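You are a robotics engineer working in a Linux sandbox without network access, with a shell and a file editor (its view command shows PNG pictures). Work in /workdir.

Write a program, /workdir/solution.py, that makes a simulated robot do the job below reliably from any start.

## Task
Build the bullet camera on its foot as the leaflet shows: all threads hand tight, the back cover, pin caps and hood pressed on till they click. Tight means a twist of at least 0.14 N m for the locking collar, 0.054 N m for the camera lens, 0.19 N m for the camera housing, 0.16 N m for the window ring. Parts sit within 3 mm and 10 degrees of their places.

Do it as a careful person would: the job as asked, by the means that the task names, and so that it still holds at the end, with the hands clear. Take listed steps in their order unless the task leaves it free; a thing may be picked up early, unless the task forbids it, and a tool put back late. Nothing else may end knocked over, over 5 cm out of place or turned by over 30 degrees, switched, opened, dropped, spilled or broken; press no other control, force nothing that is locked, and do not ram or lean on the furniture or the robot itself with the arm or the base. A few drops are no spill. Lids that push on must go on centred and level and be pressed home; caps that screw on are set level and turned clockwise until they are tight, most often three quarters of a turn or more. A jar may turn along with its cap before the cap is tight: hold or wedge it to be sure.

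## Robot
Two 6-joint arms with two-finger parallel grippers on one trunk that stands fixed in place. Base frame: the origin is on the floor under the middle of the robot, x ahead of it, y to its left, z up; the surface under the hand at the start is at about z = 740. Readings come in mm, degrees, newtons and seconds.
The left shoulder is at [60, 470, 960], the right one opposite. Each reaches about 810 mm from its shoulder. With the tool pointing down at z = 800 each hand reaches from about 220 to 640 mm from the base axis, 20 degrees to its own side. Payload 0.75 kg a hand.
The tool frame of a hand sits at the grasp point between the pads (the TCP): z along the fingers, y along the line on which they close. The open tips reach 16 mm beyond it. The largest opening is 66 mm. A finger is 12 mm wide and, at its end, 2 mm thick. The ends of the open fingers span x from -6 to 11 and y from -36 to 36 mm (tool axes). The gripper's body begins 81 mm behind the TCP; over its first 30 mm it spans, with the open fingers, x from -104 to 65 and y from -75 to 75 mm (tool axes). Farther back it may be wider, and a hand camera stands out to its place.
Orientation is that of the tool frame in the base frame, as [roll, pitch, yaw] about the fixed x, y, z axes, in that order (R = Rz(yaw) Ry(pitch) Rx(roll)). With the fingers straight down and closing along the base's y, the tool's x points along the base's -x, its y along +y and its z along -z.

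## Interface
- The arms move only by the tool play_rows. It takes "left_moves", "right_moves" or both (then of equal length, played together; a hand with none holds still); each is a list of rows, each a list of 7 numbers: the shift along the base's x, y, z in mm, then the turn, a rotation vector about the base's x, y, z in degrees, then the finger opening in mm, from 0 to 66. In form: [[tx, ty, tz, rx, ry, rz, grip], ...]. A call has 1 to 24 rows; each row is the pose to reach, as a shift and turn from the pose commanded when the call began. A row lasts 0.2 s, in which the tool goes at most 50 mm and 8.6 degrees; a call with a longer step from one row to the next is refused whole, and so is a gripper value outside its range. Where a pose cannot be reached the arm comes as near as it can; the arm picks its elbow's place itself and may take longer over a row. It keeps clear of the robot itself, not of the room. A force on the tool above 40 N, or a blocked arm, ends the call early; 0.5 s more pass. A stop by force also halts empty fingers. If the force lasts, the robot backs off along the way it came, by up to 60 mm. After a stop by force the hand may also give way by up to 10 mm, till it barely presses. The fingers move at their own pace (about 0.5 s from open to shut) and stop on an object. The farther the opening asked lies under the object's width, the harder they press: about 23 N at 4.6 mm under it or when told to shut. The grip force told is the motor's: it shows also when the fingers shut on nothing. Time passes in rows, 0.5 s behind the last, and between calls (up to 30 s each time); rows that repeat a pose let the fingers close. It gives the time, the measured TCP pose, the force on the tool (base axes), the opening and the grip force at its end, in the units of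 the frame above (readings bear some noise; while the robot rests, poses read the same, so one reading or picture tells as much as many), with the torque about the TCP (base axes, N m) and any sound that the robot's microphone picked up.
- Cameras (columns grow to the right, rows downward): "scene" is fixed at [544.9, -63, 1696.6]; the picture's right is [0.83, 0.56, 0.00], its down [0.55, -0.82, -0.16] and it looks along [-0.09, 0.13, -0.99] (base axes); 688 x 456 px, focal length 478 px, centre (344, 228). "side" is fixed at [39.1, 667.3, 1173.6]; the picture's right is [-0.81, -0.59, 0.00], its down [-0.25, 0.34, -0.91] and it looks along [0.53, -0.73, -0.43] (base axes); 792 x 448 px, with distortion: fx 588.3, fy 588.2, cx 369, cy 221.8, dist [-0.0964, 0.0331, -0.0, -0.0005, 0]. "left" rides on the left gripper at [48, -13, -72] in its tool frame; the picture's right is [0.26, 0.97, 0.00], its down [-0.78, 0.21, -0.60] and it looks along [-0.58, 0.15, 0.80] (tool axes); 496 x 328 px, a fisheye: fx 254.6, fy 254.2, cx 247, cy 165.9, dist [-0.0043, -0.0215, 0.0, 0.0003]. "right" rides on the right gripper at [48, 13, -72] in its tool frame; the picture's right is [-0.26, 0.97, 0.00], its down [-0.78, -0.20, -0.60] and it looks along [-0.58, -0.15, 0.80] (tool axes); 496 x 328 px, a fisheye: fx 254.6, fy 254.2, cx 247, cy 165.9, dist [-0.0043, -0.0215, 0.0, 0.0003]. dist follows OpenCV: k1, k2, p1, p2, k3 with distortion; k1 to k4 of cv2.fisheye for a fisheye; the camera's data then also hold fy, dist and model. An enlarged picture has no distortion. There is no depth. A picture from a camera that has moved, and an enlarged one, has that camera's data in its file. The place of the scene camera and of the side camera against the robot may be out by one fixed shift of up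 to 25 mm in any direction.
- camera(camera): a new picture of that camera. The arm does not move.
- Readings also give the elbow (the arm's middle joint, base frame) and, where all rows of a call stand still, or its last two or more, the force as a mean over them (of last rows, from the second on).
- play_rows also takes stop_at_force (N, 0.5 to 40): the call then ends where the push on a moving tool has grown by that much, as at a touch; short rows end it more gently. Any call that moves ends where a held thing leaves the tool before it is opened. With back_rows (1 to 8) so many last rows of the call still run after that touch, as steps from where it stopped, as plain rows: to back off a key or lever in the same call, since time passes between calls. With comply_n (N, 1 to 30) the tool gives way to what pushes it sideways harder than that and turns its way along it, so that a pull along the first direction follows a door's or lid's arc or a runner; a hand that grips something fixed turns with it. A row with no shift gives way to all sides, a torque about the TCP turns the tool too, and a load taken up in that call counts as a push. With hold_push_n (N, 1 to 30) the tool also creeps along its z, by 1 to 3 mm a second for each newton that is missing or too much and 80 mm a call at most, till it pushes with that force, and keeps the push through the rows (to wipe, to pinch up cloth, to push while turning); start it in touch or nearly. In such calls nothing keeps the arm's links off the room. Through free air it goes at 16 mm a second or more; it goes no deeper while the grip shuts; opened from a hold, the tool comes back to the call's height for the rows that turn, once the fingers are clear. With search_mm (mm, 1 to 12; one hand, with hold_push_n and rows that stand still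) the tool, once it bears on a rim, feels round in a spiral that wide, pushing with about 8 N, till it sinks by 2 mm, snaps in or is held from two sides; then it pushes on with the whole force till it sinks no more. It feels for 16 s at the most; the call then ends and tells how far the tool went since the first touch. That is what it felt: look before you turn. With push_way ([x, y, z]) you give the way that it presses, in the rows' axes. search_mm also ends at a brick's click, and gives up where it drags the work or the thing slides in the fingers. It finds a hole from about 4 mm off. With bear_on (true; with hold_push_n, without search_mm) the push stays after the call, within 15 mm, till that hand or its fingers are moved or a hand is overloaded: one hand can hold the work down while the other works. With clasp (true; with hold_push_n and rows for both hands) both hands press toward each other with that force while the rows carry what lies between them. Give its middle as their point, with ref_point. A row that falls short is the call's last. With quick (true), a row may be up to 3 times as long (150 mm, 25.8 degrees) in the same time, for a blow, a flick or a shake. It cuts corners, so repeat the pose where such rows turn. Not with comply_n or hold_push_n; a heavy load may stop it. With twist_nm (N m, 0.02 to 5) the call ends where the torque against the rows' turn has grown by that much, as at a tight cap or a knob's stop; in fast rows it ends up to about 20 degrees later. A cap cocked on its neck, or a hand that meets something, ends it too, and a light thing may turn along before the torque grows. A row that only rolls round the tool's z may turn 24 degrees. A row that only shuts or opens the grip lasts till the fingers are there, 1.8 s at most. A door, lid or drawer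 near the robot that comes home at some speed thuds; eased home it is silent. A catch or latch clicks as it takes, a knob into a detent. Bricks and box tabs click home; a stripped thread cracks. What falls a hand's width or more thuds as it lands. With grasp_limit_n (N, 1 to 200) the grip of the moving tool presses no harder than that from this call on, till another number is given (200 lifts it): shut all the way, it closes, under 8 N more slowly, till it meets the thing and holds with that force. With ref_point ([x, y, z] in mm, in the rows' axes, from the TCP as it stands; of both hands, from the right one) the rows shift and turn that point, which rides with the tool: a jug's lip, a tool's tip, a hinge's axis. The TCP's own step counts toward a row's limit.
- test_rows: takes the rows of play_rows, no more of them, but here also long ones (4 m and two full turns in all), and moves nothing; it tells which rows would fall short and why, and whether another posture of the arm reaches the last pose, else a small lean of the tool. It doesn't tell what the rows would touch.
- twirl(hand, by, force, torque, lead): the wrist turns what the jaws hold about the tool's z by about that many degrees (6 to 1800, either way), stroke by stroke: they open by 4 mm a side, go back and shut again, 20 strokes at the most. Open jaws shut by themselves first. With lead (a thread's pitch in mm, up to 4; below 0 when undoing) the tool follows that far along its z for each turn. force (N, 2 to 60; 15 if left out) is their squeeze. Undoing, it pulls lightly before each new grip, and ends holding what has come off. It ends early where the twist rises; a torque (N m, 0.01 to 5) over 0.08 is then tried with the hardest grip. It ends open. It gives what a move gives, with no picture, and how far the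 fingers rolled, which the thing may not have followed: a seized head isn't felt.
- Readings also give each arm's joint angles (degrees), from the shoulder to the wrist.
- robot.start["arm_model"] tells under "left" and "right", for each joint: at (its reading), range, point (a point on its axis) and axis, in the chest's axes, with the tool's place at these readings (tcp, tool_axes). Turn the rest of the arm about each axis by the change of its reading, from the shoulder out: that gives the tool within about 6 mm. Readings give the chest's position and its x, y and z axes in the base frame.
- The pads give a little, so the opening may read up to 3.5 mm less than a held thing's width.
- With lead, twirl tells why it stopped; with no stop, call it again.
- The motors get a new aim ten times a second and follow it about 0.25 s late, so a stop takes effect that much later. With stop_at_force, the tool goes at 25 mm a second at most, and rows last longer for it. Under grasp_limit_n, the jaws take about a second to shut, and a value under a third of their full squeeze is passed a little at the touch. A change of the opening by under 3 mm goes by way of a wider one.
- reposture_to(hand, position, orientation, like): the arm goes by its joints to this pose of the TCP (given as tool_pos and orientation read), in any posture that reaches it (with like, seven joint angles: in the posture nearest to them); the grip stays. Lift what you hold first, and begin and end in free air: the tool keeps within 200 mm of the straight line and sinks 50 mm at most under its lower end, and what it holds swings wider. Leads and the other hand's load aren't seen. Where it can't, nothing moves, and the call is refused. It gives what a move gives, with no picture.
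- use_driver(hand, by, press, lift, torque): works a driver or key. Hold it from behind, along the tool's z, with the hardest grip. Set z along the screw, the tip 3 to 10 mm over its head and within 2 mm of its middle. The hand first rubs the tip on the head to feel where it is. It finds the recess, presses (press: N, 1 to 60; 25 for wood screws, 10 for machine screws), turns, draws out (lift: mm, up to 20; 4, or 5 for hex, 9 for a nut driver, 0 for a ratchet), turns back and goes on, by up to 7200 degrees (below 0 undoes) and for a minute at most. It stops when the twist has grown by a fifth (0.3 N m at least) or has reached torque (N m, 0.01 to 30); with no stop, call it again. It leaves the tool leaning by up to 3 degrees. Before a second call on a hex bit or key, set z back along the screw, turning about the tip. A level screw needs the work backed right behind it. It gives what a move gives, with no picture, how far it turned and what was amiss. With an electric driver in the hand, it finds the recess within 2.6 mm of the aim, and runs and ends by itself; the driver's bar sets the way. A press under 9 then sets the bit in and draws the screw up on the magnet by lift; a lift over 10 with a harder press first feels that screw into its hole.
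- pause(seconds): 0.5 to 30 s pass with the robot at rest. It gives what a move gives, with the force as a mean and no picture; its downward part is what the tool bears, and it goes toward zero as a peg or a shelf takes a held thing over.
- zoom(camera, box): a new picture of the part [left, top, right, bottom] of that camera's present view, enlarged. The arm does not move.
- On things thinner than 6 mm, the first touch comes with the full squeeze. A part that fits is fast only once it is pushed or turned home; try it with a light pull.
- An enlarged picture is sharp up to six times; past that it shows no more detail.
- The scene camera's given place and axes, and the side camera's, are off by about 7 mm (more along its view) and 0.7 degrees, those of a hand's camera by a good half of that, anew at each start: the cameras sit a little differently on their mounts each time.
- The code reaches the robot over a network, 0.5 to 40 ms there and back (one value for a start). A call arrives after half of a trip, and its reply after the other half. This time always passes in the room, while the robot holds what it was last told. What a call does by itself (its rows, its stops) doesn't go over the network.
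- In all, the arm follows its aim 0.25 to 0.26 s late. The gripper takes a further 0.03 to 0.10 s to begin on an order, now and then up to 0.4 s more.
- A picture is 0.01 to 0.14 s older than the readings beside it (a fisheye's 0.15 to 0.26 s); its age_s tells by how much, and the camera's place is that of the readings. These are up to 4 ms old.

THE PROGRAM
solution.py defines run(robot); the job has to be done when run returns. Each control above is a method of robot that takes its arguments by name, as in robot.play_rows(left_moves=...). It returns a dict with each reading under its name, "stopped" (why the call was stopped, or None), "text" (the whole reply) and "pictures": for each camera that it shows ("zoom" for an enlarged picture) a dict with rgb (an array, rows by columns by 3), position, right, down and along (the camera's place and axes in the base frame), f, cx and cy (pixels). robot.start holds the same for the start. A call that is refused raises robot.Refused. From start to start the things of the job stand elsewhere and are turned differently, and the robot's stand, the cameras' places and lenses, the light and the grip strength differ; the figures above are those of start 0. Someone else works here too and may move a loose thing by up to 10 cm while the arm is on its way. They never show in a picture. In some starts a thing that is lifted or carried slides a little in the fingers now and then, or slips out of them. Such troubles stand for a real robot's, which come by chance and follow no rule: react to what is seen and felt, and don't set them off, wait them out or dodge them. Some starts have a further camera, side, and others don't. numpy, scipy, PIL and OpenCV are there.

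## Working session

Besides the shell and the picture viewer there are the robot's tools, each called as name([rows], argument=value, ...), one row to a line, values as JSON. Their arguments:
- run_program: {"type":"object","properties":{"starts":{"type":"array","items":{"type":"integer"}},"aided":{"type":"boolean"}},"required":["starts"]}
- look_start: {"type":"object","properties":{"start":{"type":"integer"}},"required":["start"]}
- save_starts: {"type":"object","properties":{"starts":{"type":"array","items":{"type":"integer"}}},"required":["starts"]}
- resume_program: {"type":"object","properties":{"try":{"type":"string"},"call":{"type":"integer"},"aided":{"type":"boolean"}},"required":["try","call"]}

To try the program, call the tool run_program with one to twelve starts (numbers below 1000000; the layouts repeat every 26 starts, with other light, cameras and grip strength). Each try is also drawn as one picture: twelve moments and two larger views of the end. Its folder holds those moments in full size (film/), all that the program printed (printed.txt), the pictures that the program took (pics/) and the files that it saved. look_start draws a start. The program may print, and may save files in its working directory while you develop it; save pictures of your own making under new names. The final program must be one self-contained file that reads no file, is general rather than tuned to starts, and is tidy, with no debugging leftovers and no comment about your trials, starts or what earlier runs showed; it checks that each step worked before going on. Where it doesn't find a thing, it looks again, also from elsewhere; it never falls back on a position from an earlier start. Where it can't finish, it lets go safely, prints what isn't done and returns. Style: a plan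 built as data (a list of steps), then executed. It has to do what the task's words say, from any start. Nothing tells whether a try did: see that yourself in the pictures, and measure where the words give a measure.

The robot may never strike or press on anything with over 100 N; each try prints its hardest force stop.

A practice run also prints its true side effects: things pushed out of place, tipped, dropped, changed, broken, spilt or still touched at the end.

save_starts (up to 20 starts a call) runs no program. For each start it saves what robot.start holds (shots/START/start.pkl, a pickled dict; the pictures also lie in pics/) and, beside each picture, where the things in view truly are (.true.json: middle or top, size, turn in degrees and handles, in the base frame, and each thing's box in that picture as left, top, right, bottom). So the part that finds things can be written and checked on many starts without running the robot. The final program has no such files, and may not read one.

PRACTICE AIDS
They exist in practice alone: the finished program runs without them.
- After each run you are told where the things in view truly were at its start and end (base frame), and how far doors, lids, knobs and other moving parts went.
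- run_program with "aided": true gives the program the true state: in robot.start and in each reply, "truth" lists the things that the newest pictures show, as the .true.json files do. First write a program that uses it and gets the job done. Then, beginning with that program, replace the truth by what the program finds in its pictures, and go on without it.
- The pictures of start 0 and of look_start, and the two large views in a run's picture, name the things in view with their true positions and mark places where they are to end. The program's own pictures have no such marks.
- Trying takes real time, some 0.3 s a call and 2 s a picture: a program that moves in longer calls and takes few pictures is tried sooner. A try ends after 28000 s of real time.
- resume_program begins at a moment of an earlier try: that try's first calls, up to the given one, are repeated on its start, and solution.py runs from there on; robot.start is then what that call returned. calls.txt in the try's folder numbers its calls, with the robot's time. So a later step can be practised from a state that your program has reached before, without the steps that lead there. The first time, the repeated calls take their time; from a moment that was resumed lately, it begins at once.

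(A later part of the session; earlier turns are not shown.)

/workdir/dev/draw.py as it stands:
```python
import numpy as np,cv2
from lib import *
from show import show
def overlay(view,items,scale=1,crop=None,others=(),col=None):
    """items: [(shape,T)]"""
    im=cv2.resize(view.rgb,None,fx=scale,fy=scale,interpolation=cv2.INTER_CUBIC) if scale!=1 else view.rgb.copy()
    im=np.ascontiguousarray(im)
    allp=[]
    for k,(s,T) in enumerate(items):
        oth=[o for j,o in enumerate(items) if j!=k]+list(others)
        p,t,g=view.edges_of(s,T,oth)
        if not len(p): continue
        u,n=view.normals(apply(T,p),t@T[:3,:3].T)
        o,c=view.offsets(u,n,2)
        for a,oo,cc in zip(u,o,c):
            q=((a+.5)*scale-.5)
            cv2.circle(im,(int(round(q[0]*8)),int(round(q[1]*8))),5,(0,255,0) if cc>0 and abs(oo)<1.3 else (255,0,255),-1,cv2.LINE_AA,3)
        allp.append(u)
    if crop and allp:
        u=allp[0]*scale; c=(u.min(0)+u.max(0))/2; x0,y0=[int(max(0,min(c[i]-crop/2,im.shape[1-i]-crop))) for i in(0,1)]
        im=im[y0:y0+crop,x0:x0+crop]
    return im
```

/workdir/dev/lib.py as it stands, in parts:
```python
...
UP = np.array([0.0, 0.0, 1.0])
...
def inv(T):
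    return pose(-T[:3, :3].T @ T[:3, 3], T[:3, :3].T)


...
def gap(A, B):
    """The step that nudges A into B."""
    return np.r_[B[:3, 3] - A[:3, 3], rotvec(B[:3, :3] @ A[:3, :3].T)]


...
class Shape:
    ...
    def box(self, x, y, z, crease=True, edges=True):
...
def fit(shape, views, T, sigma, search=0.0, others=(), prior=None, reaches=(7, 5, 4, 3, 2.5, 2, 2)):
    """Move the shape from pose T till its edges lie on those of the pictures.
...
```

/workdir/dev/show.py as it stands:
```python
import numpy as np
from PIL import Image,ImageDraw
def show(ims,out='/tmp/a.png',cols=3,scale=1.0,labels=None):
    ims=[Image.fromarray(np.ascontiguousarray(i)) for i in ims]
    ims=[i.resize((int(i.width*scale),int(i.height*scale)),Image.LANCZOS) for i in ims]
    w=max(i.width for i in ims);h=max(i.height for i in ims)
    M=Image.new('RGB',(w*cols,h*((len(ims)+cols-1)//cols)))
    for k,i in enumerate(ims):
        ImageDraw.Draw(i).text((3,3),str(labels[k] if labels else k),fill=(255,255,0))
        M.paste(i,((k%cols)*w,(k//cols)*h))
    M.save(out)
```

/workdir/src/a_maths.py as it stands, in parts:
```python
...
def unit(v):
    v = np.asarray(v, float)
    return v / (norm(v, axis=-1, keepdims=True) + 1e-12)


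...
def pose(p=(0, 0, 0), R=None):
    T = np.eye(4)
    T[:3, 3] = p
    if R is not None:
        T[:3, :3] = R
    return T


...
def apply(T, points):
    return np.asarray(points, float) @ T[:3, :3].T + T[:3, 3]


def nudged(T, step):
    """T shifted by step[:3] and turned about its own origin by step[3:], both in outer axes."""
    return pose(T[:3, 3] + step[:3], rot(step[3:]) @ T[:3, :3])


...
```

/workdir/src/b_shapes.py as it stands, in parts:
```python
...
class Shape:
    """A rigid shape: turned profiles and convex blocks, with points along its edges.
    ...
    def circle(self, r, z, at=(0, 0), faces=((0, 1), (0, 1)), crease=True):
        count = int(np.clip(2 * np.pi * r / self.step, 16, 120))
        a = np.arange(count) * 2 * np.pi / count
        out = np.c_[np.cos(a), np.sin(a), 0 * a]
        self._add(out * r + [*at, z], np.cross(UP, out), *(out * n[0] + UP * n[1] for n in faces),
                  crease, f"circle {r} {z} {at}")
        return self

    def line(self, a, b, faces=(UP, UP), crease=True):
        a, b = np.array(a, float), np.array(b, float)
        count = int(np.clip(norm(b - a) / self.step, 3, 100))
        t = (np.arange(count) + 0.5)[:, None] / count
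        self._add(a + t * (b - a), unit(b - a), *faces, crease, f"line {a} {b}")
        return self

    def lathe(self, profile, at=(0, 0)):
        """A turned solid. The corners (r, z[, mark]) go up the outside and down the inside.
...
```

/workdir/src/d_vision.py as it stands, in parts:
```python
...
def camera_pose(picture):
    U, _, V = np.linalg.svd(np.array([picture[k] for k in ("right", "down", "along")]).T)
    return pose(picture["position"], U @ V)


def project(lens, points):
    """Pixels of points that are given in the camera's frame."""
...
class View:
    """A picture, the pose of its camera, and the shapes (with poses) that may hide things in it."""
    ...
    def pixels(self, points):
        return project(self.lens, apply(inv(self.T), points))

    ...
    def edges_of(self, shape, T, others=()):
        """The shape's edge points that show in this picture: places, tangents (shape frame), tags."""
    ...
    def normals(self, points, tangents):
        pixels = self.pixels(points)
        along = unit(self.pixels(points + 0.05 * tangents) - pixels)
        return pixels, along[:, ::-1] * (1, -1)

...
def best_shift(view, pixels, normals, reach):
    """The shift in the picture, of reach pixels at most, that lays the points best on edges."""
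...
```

View /tmp/a.png

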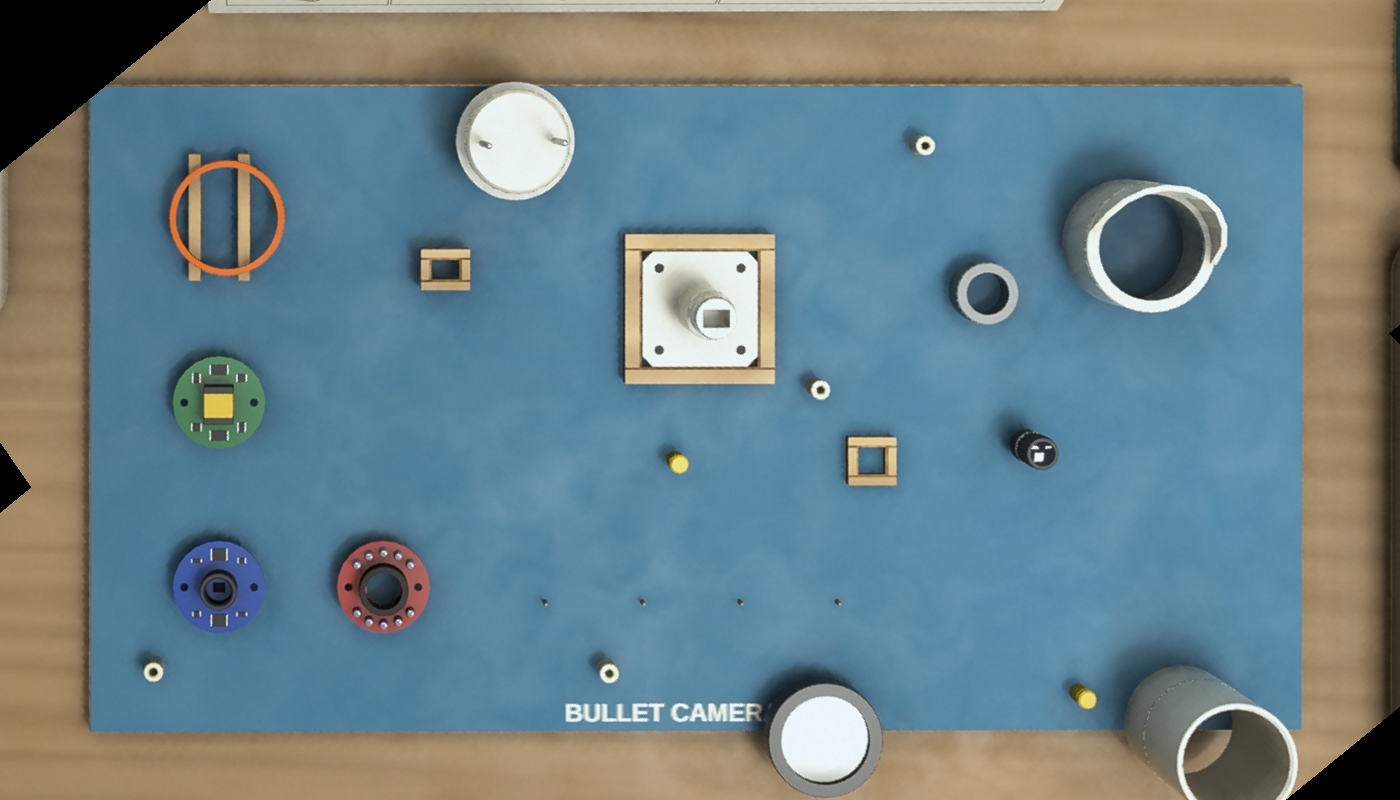

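```bash
cd /workdir && cat > dev/cal1.py <<'E'
import sys,pickle
sys.path.insert(0,'/workdir/dev')
from draw import *
def kit0():
    s=Shape(3)
    s.box((-210,110),(-300,300),(-10,0),crease=False)
    for sx,sy in itertools.product((-20,20),(-20,20)): s.circle(2.25,5,(sx,sy))
    for (x,y) in ((-45,235),(-135,235),(-135,155)):
        s.lathe([(0,8),(22.5,8),(22.5,9.6),(0,9.6)],(x,y))
        for k in(-17,17): s.circle(2,9.6,(x,y+k))
    s.lathe([(25,8),(28,8),(28,12),(25,12)],(45,231))
    return s
def calib(pics,d,kit=None):
    kit=kit or kit0()
    C=camera_pose(pics[0]); views=[View(p,C) for p in pics]
    T0=pose(np.array([530,20,750.])+d)
    f=fit(kit,views,T0,[20,20,20,1,1,1],search=20,reaches=(30,20,14,10,7,5,4,3,2.5,2,2))
    f=fit(kit,views,f.T,[20,20,20,1,1,1],reaches=(5,4,3,2.5,2,2))
    return T0@inv(f.T)@C,f
if __name__=='__main__':
    cal={}
    for s in (2,16,4):
        st,log=pickle.load(open(f'/workdir/runs/010_start{s}/log.pkl','rb'))
        tr={t['name']:t for t in st['truth']}; d=np.array(tr['sensor board']['centre'])-[395,255,763]
        for cam in('scene','side'):
            L=[l for l in log if l[0]==cam and l[1]=='area']
            C,f=calib([l[3] for l in L],d)
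            C,f=C,f
            print(s,cam,d,gap(camera_pose(L[0][3]),C).round(2),round(f.share,2),f.count)
            cal[s,cam]=C,[(l[1],l[2],l[3]) for l in log if l[0]==cam and l[1]!='all'],d
    st,log=pickle.load(open(f'/workdir/runs/006_start12/log.pkl','rb'))
    tr={t['name']:t for t in st['truth']}; d=np.array(tr['sensor board']['centre'])-[395,255,763]
    C,f=calib([l[2] for l in log[:17]],d); print(12,d,gap(camera_pose(log[0][2]),C).round(2),round(f.share,2),f.count)
    cal[12,'scene']=C,log[:17],d
    pickle.dump(cal,open('/tmp/cal.pkl','wb'))
    ims=[]
    for key in((2,'side'),(12,'scene')):
        C,L,d=cal[key]
        for l in L:
            if l[0] in('power board','foot'): ims.append(overlay(View(l[2],C),[(kit0(),pose(np.array([530,20,750.])+d))]))
    show(ims,cols=2)
E
time python dev/cal1.py
```

```text
2 scene [0. 0. 0.] [ 10.09   2.15 -14.    -0.42   0.52  -0.05] 0.93 1131
2 side [0. 0. 0.] [ -0.95   9.84 -12.68  -0.05  -0.14   0.33] 0.62 2797
16 scene [0. 0. 0.] [ -3.18 -10.12  -6.72  -0.4   -0.08  -0.5 ] 0.51 3374
16 side [0. 0. 0.] [ -4.16   3.84 -12.18   0.45  -0.12   0.02] 0.59 3017
4 scene [ 0. 50.  0.] [  8.78  -4.02 -13.89  -0.18   0.71  -0.28] 0.88 1264
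4 side [ 0. 50.  0.] [-11.22   7.03   6.39  -0.03   0.42  -1.29] 0.04 2763
12 [  0. 100.   0.] [14.98 14.73 12.61 -1.05  2.46  0.13] 0.14 1461
real	0m7.585s
user	0m6.849s
sys	0m0.863s
```

View /tmp/a.png

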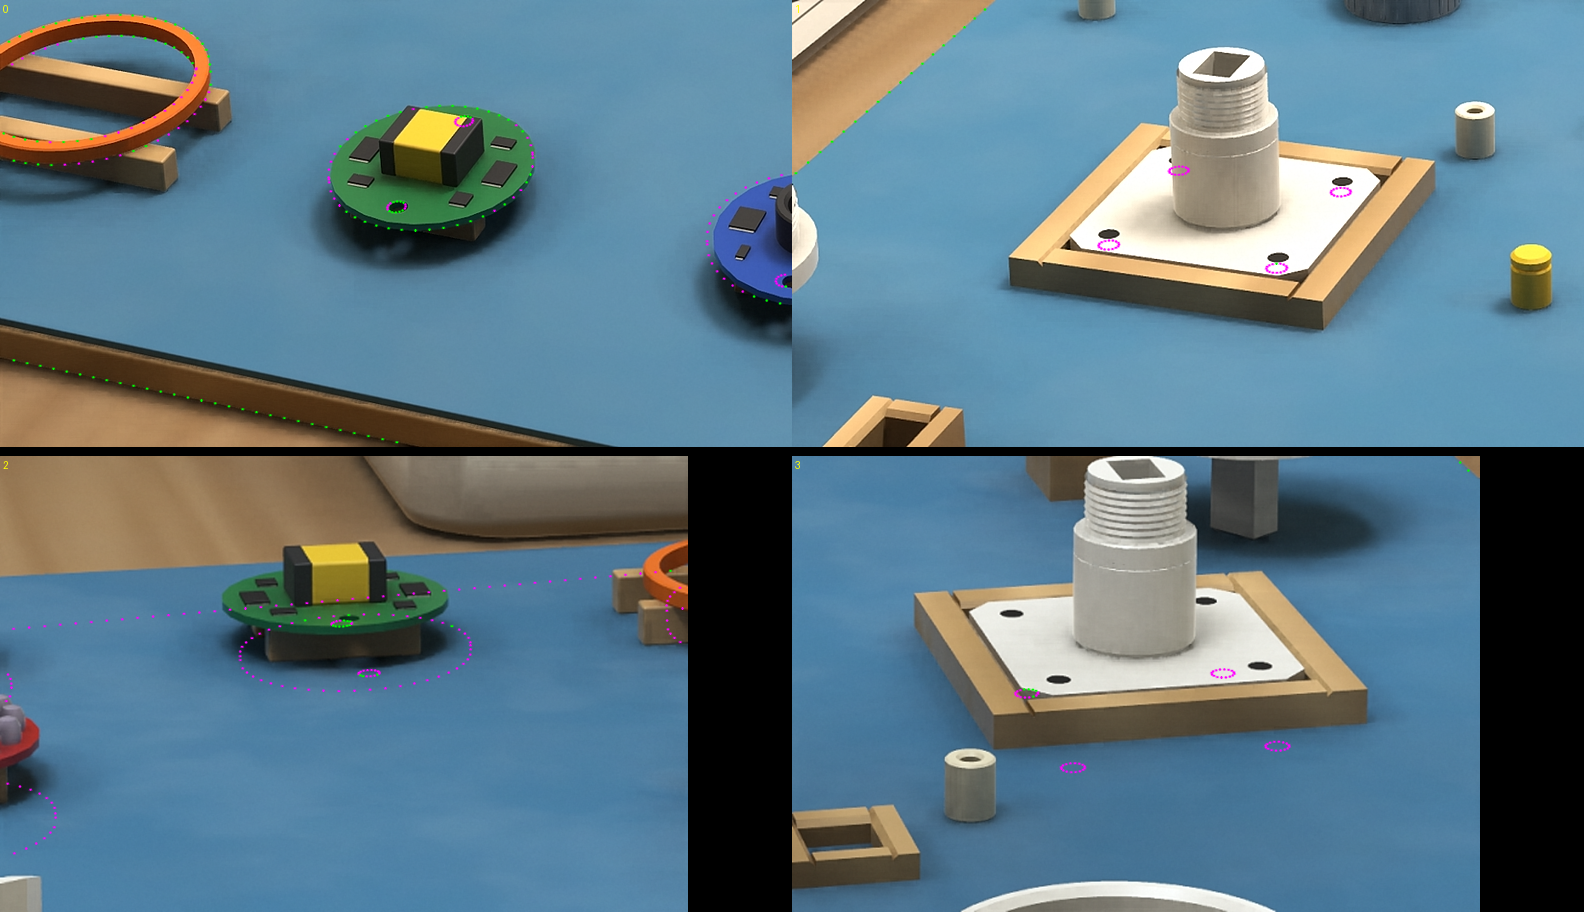

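```bash
cd /workdir && cat > dev/cal1.py <<'E'
import sys,pickle
sys.path.insert(0,'/workdir/dev')
from draw import *
from scipy.optimize import least_squares
def brd():
    s=Shape(1.5).lathe([(0,8),(22.5,8),(22.5,9.6),(0,9.6)])
    for k in(-17,17): s.circle(2,9.6,(0,k))
    return s
def kit0():
    s=Shape(1.5)
    c=[(-210,-300,0),(110,-300,0),(110,300,0),(-210,300,0)]
    for i in range(4): s.line(c[i],c[i-1])
    for (x,y) in ((-45,235),(-135,235),(-135,155)):
        s.lathe([(0,8),(22.5,8),(22.5,9.6),(0,9.6)],(x,y))
        for k in(-17,17): s.circle(2,9.6,(x,y+k))
    s.lathe([(25.2,8),(28,8),(28,12),(25.2,12)],(45,231))
    return s
cyl=lambda r,h,ri=0:Shape(1).lathe([(ri,0),(r,0),(r,h),(ri,h)])
M={'short spacer':cyl(4.5,11,2),'pin cap':cyl(4.5,11.6),'locking collar':cyl(15,12,10.3),'sealing ring':Shape(1.5).lathe([(25.2,8),(28,8),(28,12),(25.2,12)]),'camera housing':cyl(28,54,25)}
for n in('power','sensor','infrared'):M[n+' board']=brd()
def calib(L,d):
    C=camera_pose(L[0][2]);cor=[]
    for n,t,p in L:
        if n in M and not t['tilt']:
            T=pose((*t['centre'][:2],750 if t['foot_top_z'][0]>745 else 740)); v=View(p,C)
            P,tn,_=v.edges_of(M[n],T)
            if len(P)<10: continue
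            u,nn=v.normals(apply(T,P),tn); s,sc=best_shift(v,u,nn,130)
            X=np.array(t['centre']); cor.append((v.lens,X,v.pixels(X)+s))
    def res(x): return np.concatenate([project(l,apply(inv(nudged(C,x)),X))-u for l,X,u in cor]+[x/[5,5,5,.5,.5,.5]])
    x=least_squares(res,np.zeros(6),loss='soft_l1').x; x=least_squares(res,x,loss='cauchy',f_scale=3).x
    C=nudged(C,x)
    views=[View(l[2],C) for l in L]
    T0=pose(np.array([530,20,750.])+d)
    f=fit(kit0(),views,T0,[20,20,20,1,1,1],reaches=(8,7,5,5,4,3,2.5,2,2))
    return T0@inv(f.T)@C,f
if __name__=='__main__':
    cal={}
    for s in (2,16,4):
        st,log=pickle.load(open(f'/workdir/runs/010_start{s}/log.pkl','rb'))
        tr={t['name']:t for t in st['truth']}; d=np.array(tr['sensor board']['centre'])-[395,255,763]
        for cam in('scene','side'):
            L=[l[1:] for l in log if l[0]==cam and l[1]!='all']
            C,f=calib(L,d)
            print(s,cam,d,gap(camera_pose(L[0][2]),C).round(2),round(f.share,2),f.count,C[:3,3].round())
            cal[s,cam]=C,L,d
    st,log=pickle.load(open(f'/workdir/runs/006_start12/log.pkl','rb'))
    tr={t['name']:t for t in st['truth']}; d=np.array(tr['sensor board']['centre'])-[395,255,763]
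    C,f=calib(log[:17],d); print(12,d,gap(camera_pose(log[0][2]),C).round(2),round(f.share,2),f.count,C[:3,3].round())
    cal[12,'scene']=C,log[:17],d
    pickle.dump(cal,open('/tmp/cal.pkl','wb'))
E
time python dev/cal1.py
cat > dev/prof.py <<'E'
import sys,pickle
sys.path.insert(0,'/workdir/dev')
from draw import *
def profile(view,p,R,z0,z1,k,mode='side'):
    d=unit(np.r_[(view.T[:2,3]-p[:2]),0]); r=np.cross(UP,d)
    a=np.arange(-R,R,1/k); z=np.arange(z1,z0,-1/k)
    A,Z=np.meshgrid(a,z)
    X=p+A[...,None]*r+Z[...,None]*UP if mode=='side' else p+A[...,None]*[0,-1,0]+Z[...,None]*[1,0,0]
    u=view.pixels(X.reshape(-1,3)).reshape(*A.shape,2).astype(np.float32)
    im=cv2.remap(view.rgb,u,None,cv2.INTER_CUBIC)
    im=(255*(im/255.)**.7).astype(np.uint8); o=im.copy()
    g=5 if R>12 else 2
    for t in np.arange(-100,101,g):
        x=int(round((t+R)*k)); y=int(round((z1-t)*k)); c=(255,0,0) if t%10==0 else (255,255,0)
        cv2.line(o,(x,0),(x,9999),c,1);cv2.line(o,(0,y),(9999,y),c,1)
        if t%10==0: cv2.putText(im,str(t),(2,y-2),0,.4,(255,0,0),1)
    return (im*.7+o*.3).astype(np.uint8)
if __name__=='__main__':
    cal=pickle.load(open('/tmp/cal.pkl','rb'))
    ims=[]
    def add(key,name,R,z0,z1,k,i=0):
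        C,L,d=cal[key]; n,t,p=[l for l in L if l[0]==name][i]
        c=np.array([530,20,750.])+d if name=='foot' else np.array([*t['centre'][:2],750 if t['foot_top_z'][0]>745 else 740.])
        ims.append(profile(View(p,C),c,R,z0,z1,k))
    add((12,'scene'),'foot',32,-8,56,8);add((2,'side'),'back cover',32,-4,60,8);add((12,'scene'),'sun hood',34,-10,54,7.6)
    add((2,'side'),'camera lens',16,-3,29,16);add((2,'side'),'window ring',32,-16,48,8);add((2,'side'),'camera housing',32,-2,62,8)
    show(ims,cols=3)
E
python dev/prof.py
```

```text
2 scene [0. 0. 0.] [  7.21  -0.83 -12.87  -0.26   0.33  -0.09] 0.81 2412 [ 645.  212. 1628.]
2 side [0. 0. 0.] [  2.76   7.05 -17.82  -0.24  -0.14   0.25] 0.71 5160 [ 223.  741. 1134.]
16 scene [0. 0. 0.] [  3.22  -4.85 -13.08  -0.2   -0.31  -0.13] 0.6 7492 [ 234. -788. 1056.]
16 side [0. 0. 0.] [  2.51   7.14 -15.12   0.06   0.11  -0.49] 0.72 6268 [ 219.  761. 1072.]
4 scene [ 0. 50.  0.] [  5.61  -3.19 -13.96  -0.25   0.53  -0.28] 0.81 2410 [ 715.  183. 1701.]
4 side [ 0. 50.  0.] [12.08 12.   49.31 -2.08  2.54 -0.7 ] 0.02 5312 [ 138. -678. 1309.]
12 [  0. 100.   0.] [ -4.77  -2.81 -20.95   0.07   0.29  -0.39] 0.64 1813 [ 314. -705. 1051.]
real	0m12.321s
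user	0m10.793s
sys	0m1.453s
```

View /tmp/a.png

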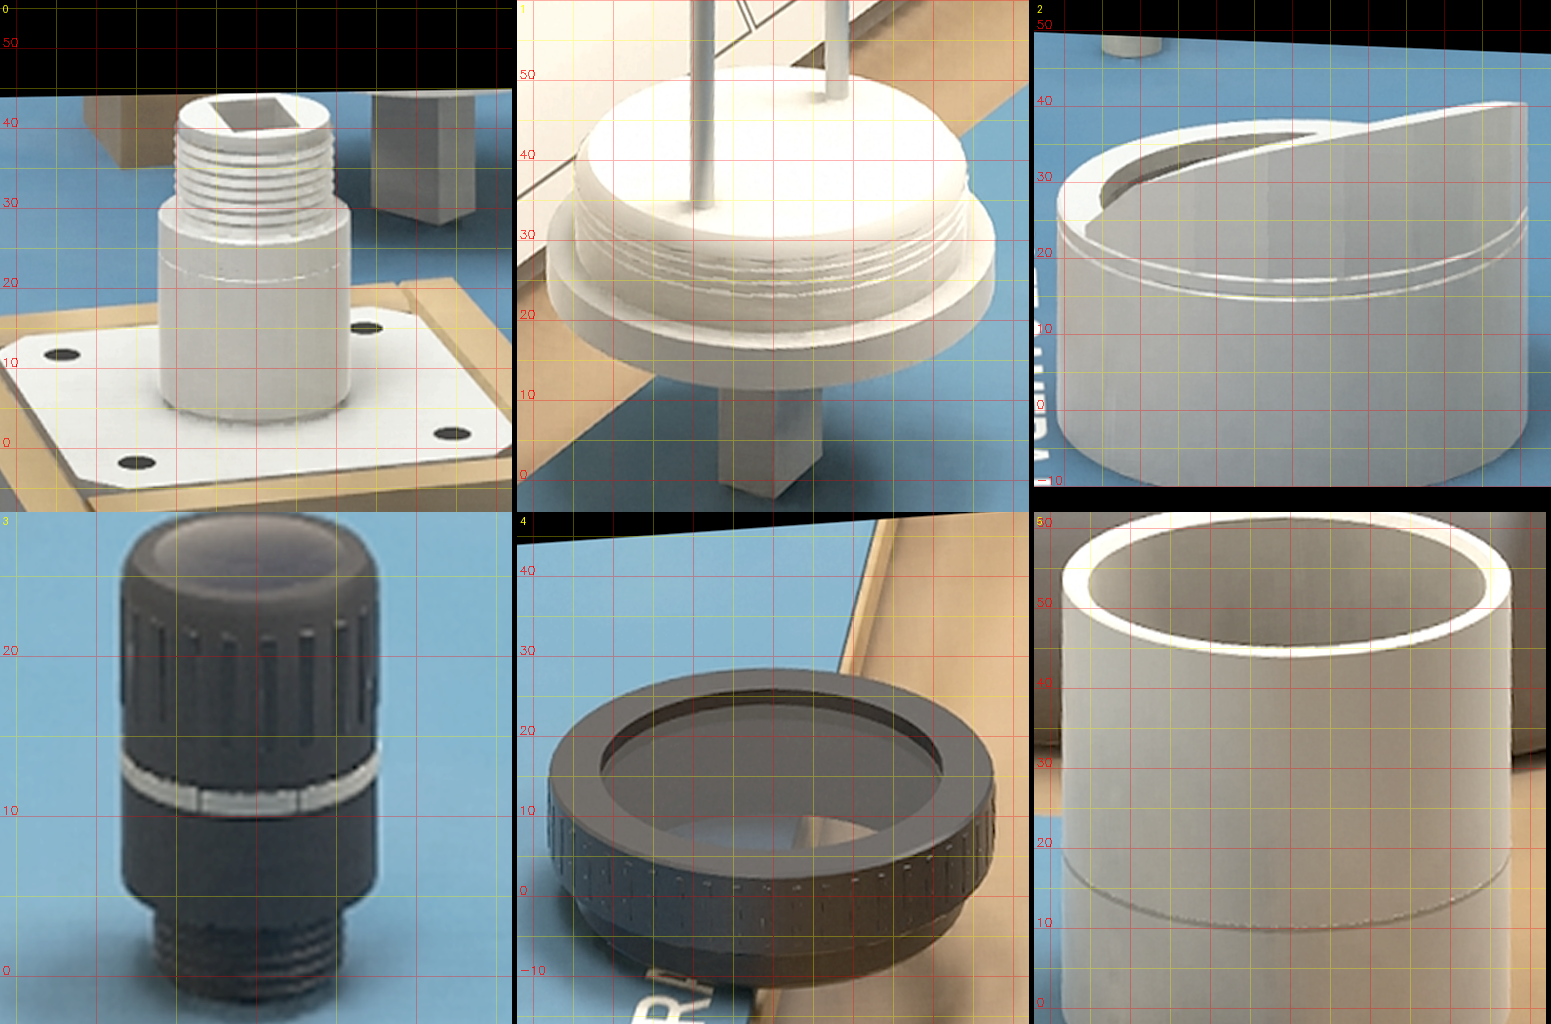

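```bash
cd /workdir && cat > /tmp/v.py <<'E'
import sys
sys.path.insert(0,'/workdir/dev')
from prof import *
cal=pickle.load(open('/tmp/cal.pkl','rb'))
ims=[]
def add(key,name,R,z0,z1,k,i=0,mode='side',z=0,c=None):
    C,L,d=cal[key]; n,t,p=[l for l in L if l[0]==name][i]
    c=np.array(c)+d if c else np.array([530,20,750.])+d if name=='foot' else np.array([*t['centre'][:2],750 if t['foot_top_z'][0]>745 else 740.])
    ims.append(profile(View(p,C),c+UP*z,R,z0,z1,k,mode))
add((12,'scene'),'short spacer',8,-2,14,24,2);add((12,'scene'),'pin cap',8,-2,14,24);add((12,'scene'),'power board',24,-12,36,8);add((12,'scene'),'infrared board',24,-12,36,8)
add((2,'scene'),'power board',24,-24,24,8,0,'top',18);add((2,'scene'),'sensor board',24,-24,24,8,0,'top',18);add((2,'scene'),'infrared board',24,-24,24,8,0,'top',17);add((2,'scene'),'foot',12,-12,12,16,0,'top',42)
add((2,'scene'),'sun hood',32,-32,32,6,0,'top',28);add((2,'side'),'sun hood',32,-8,56,6);add((2,'side'),'back cover',32,30,94,6);add((2,'scene'),'foot',38,-38,38,5,0,'top',8)
show(ims,cols=4)
E
python /tmp/v.py
```

```text
(no output)
```

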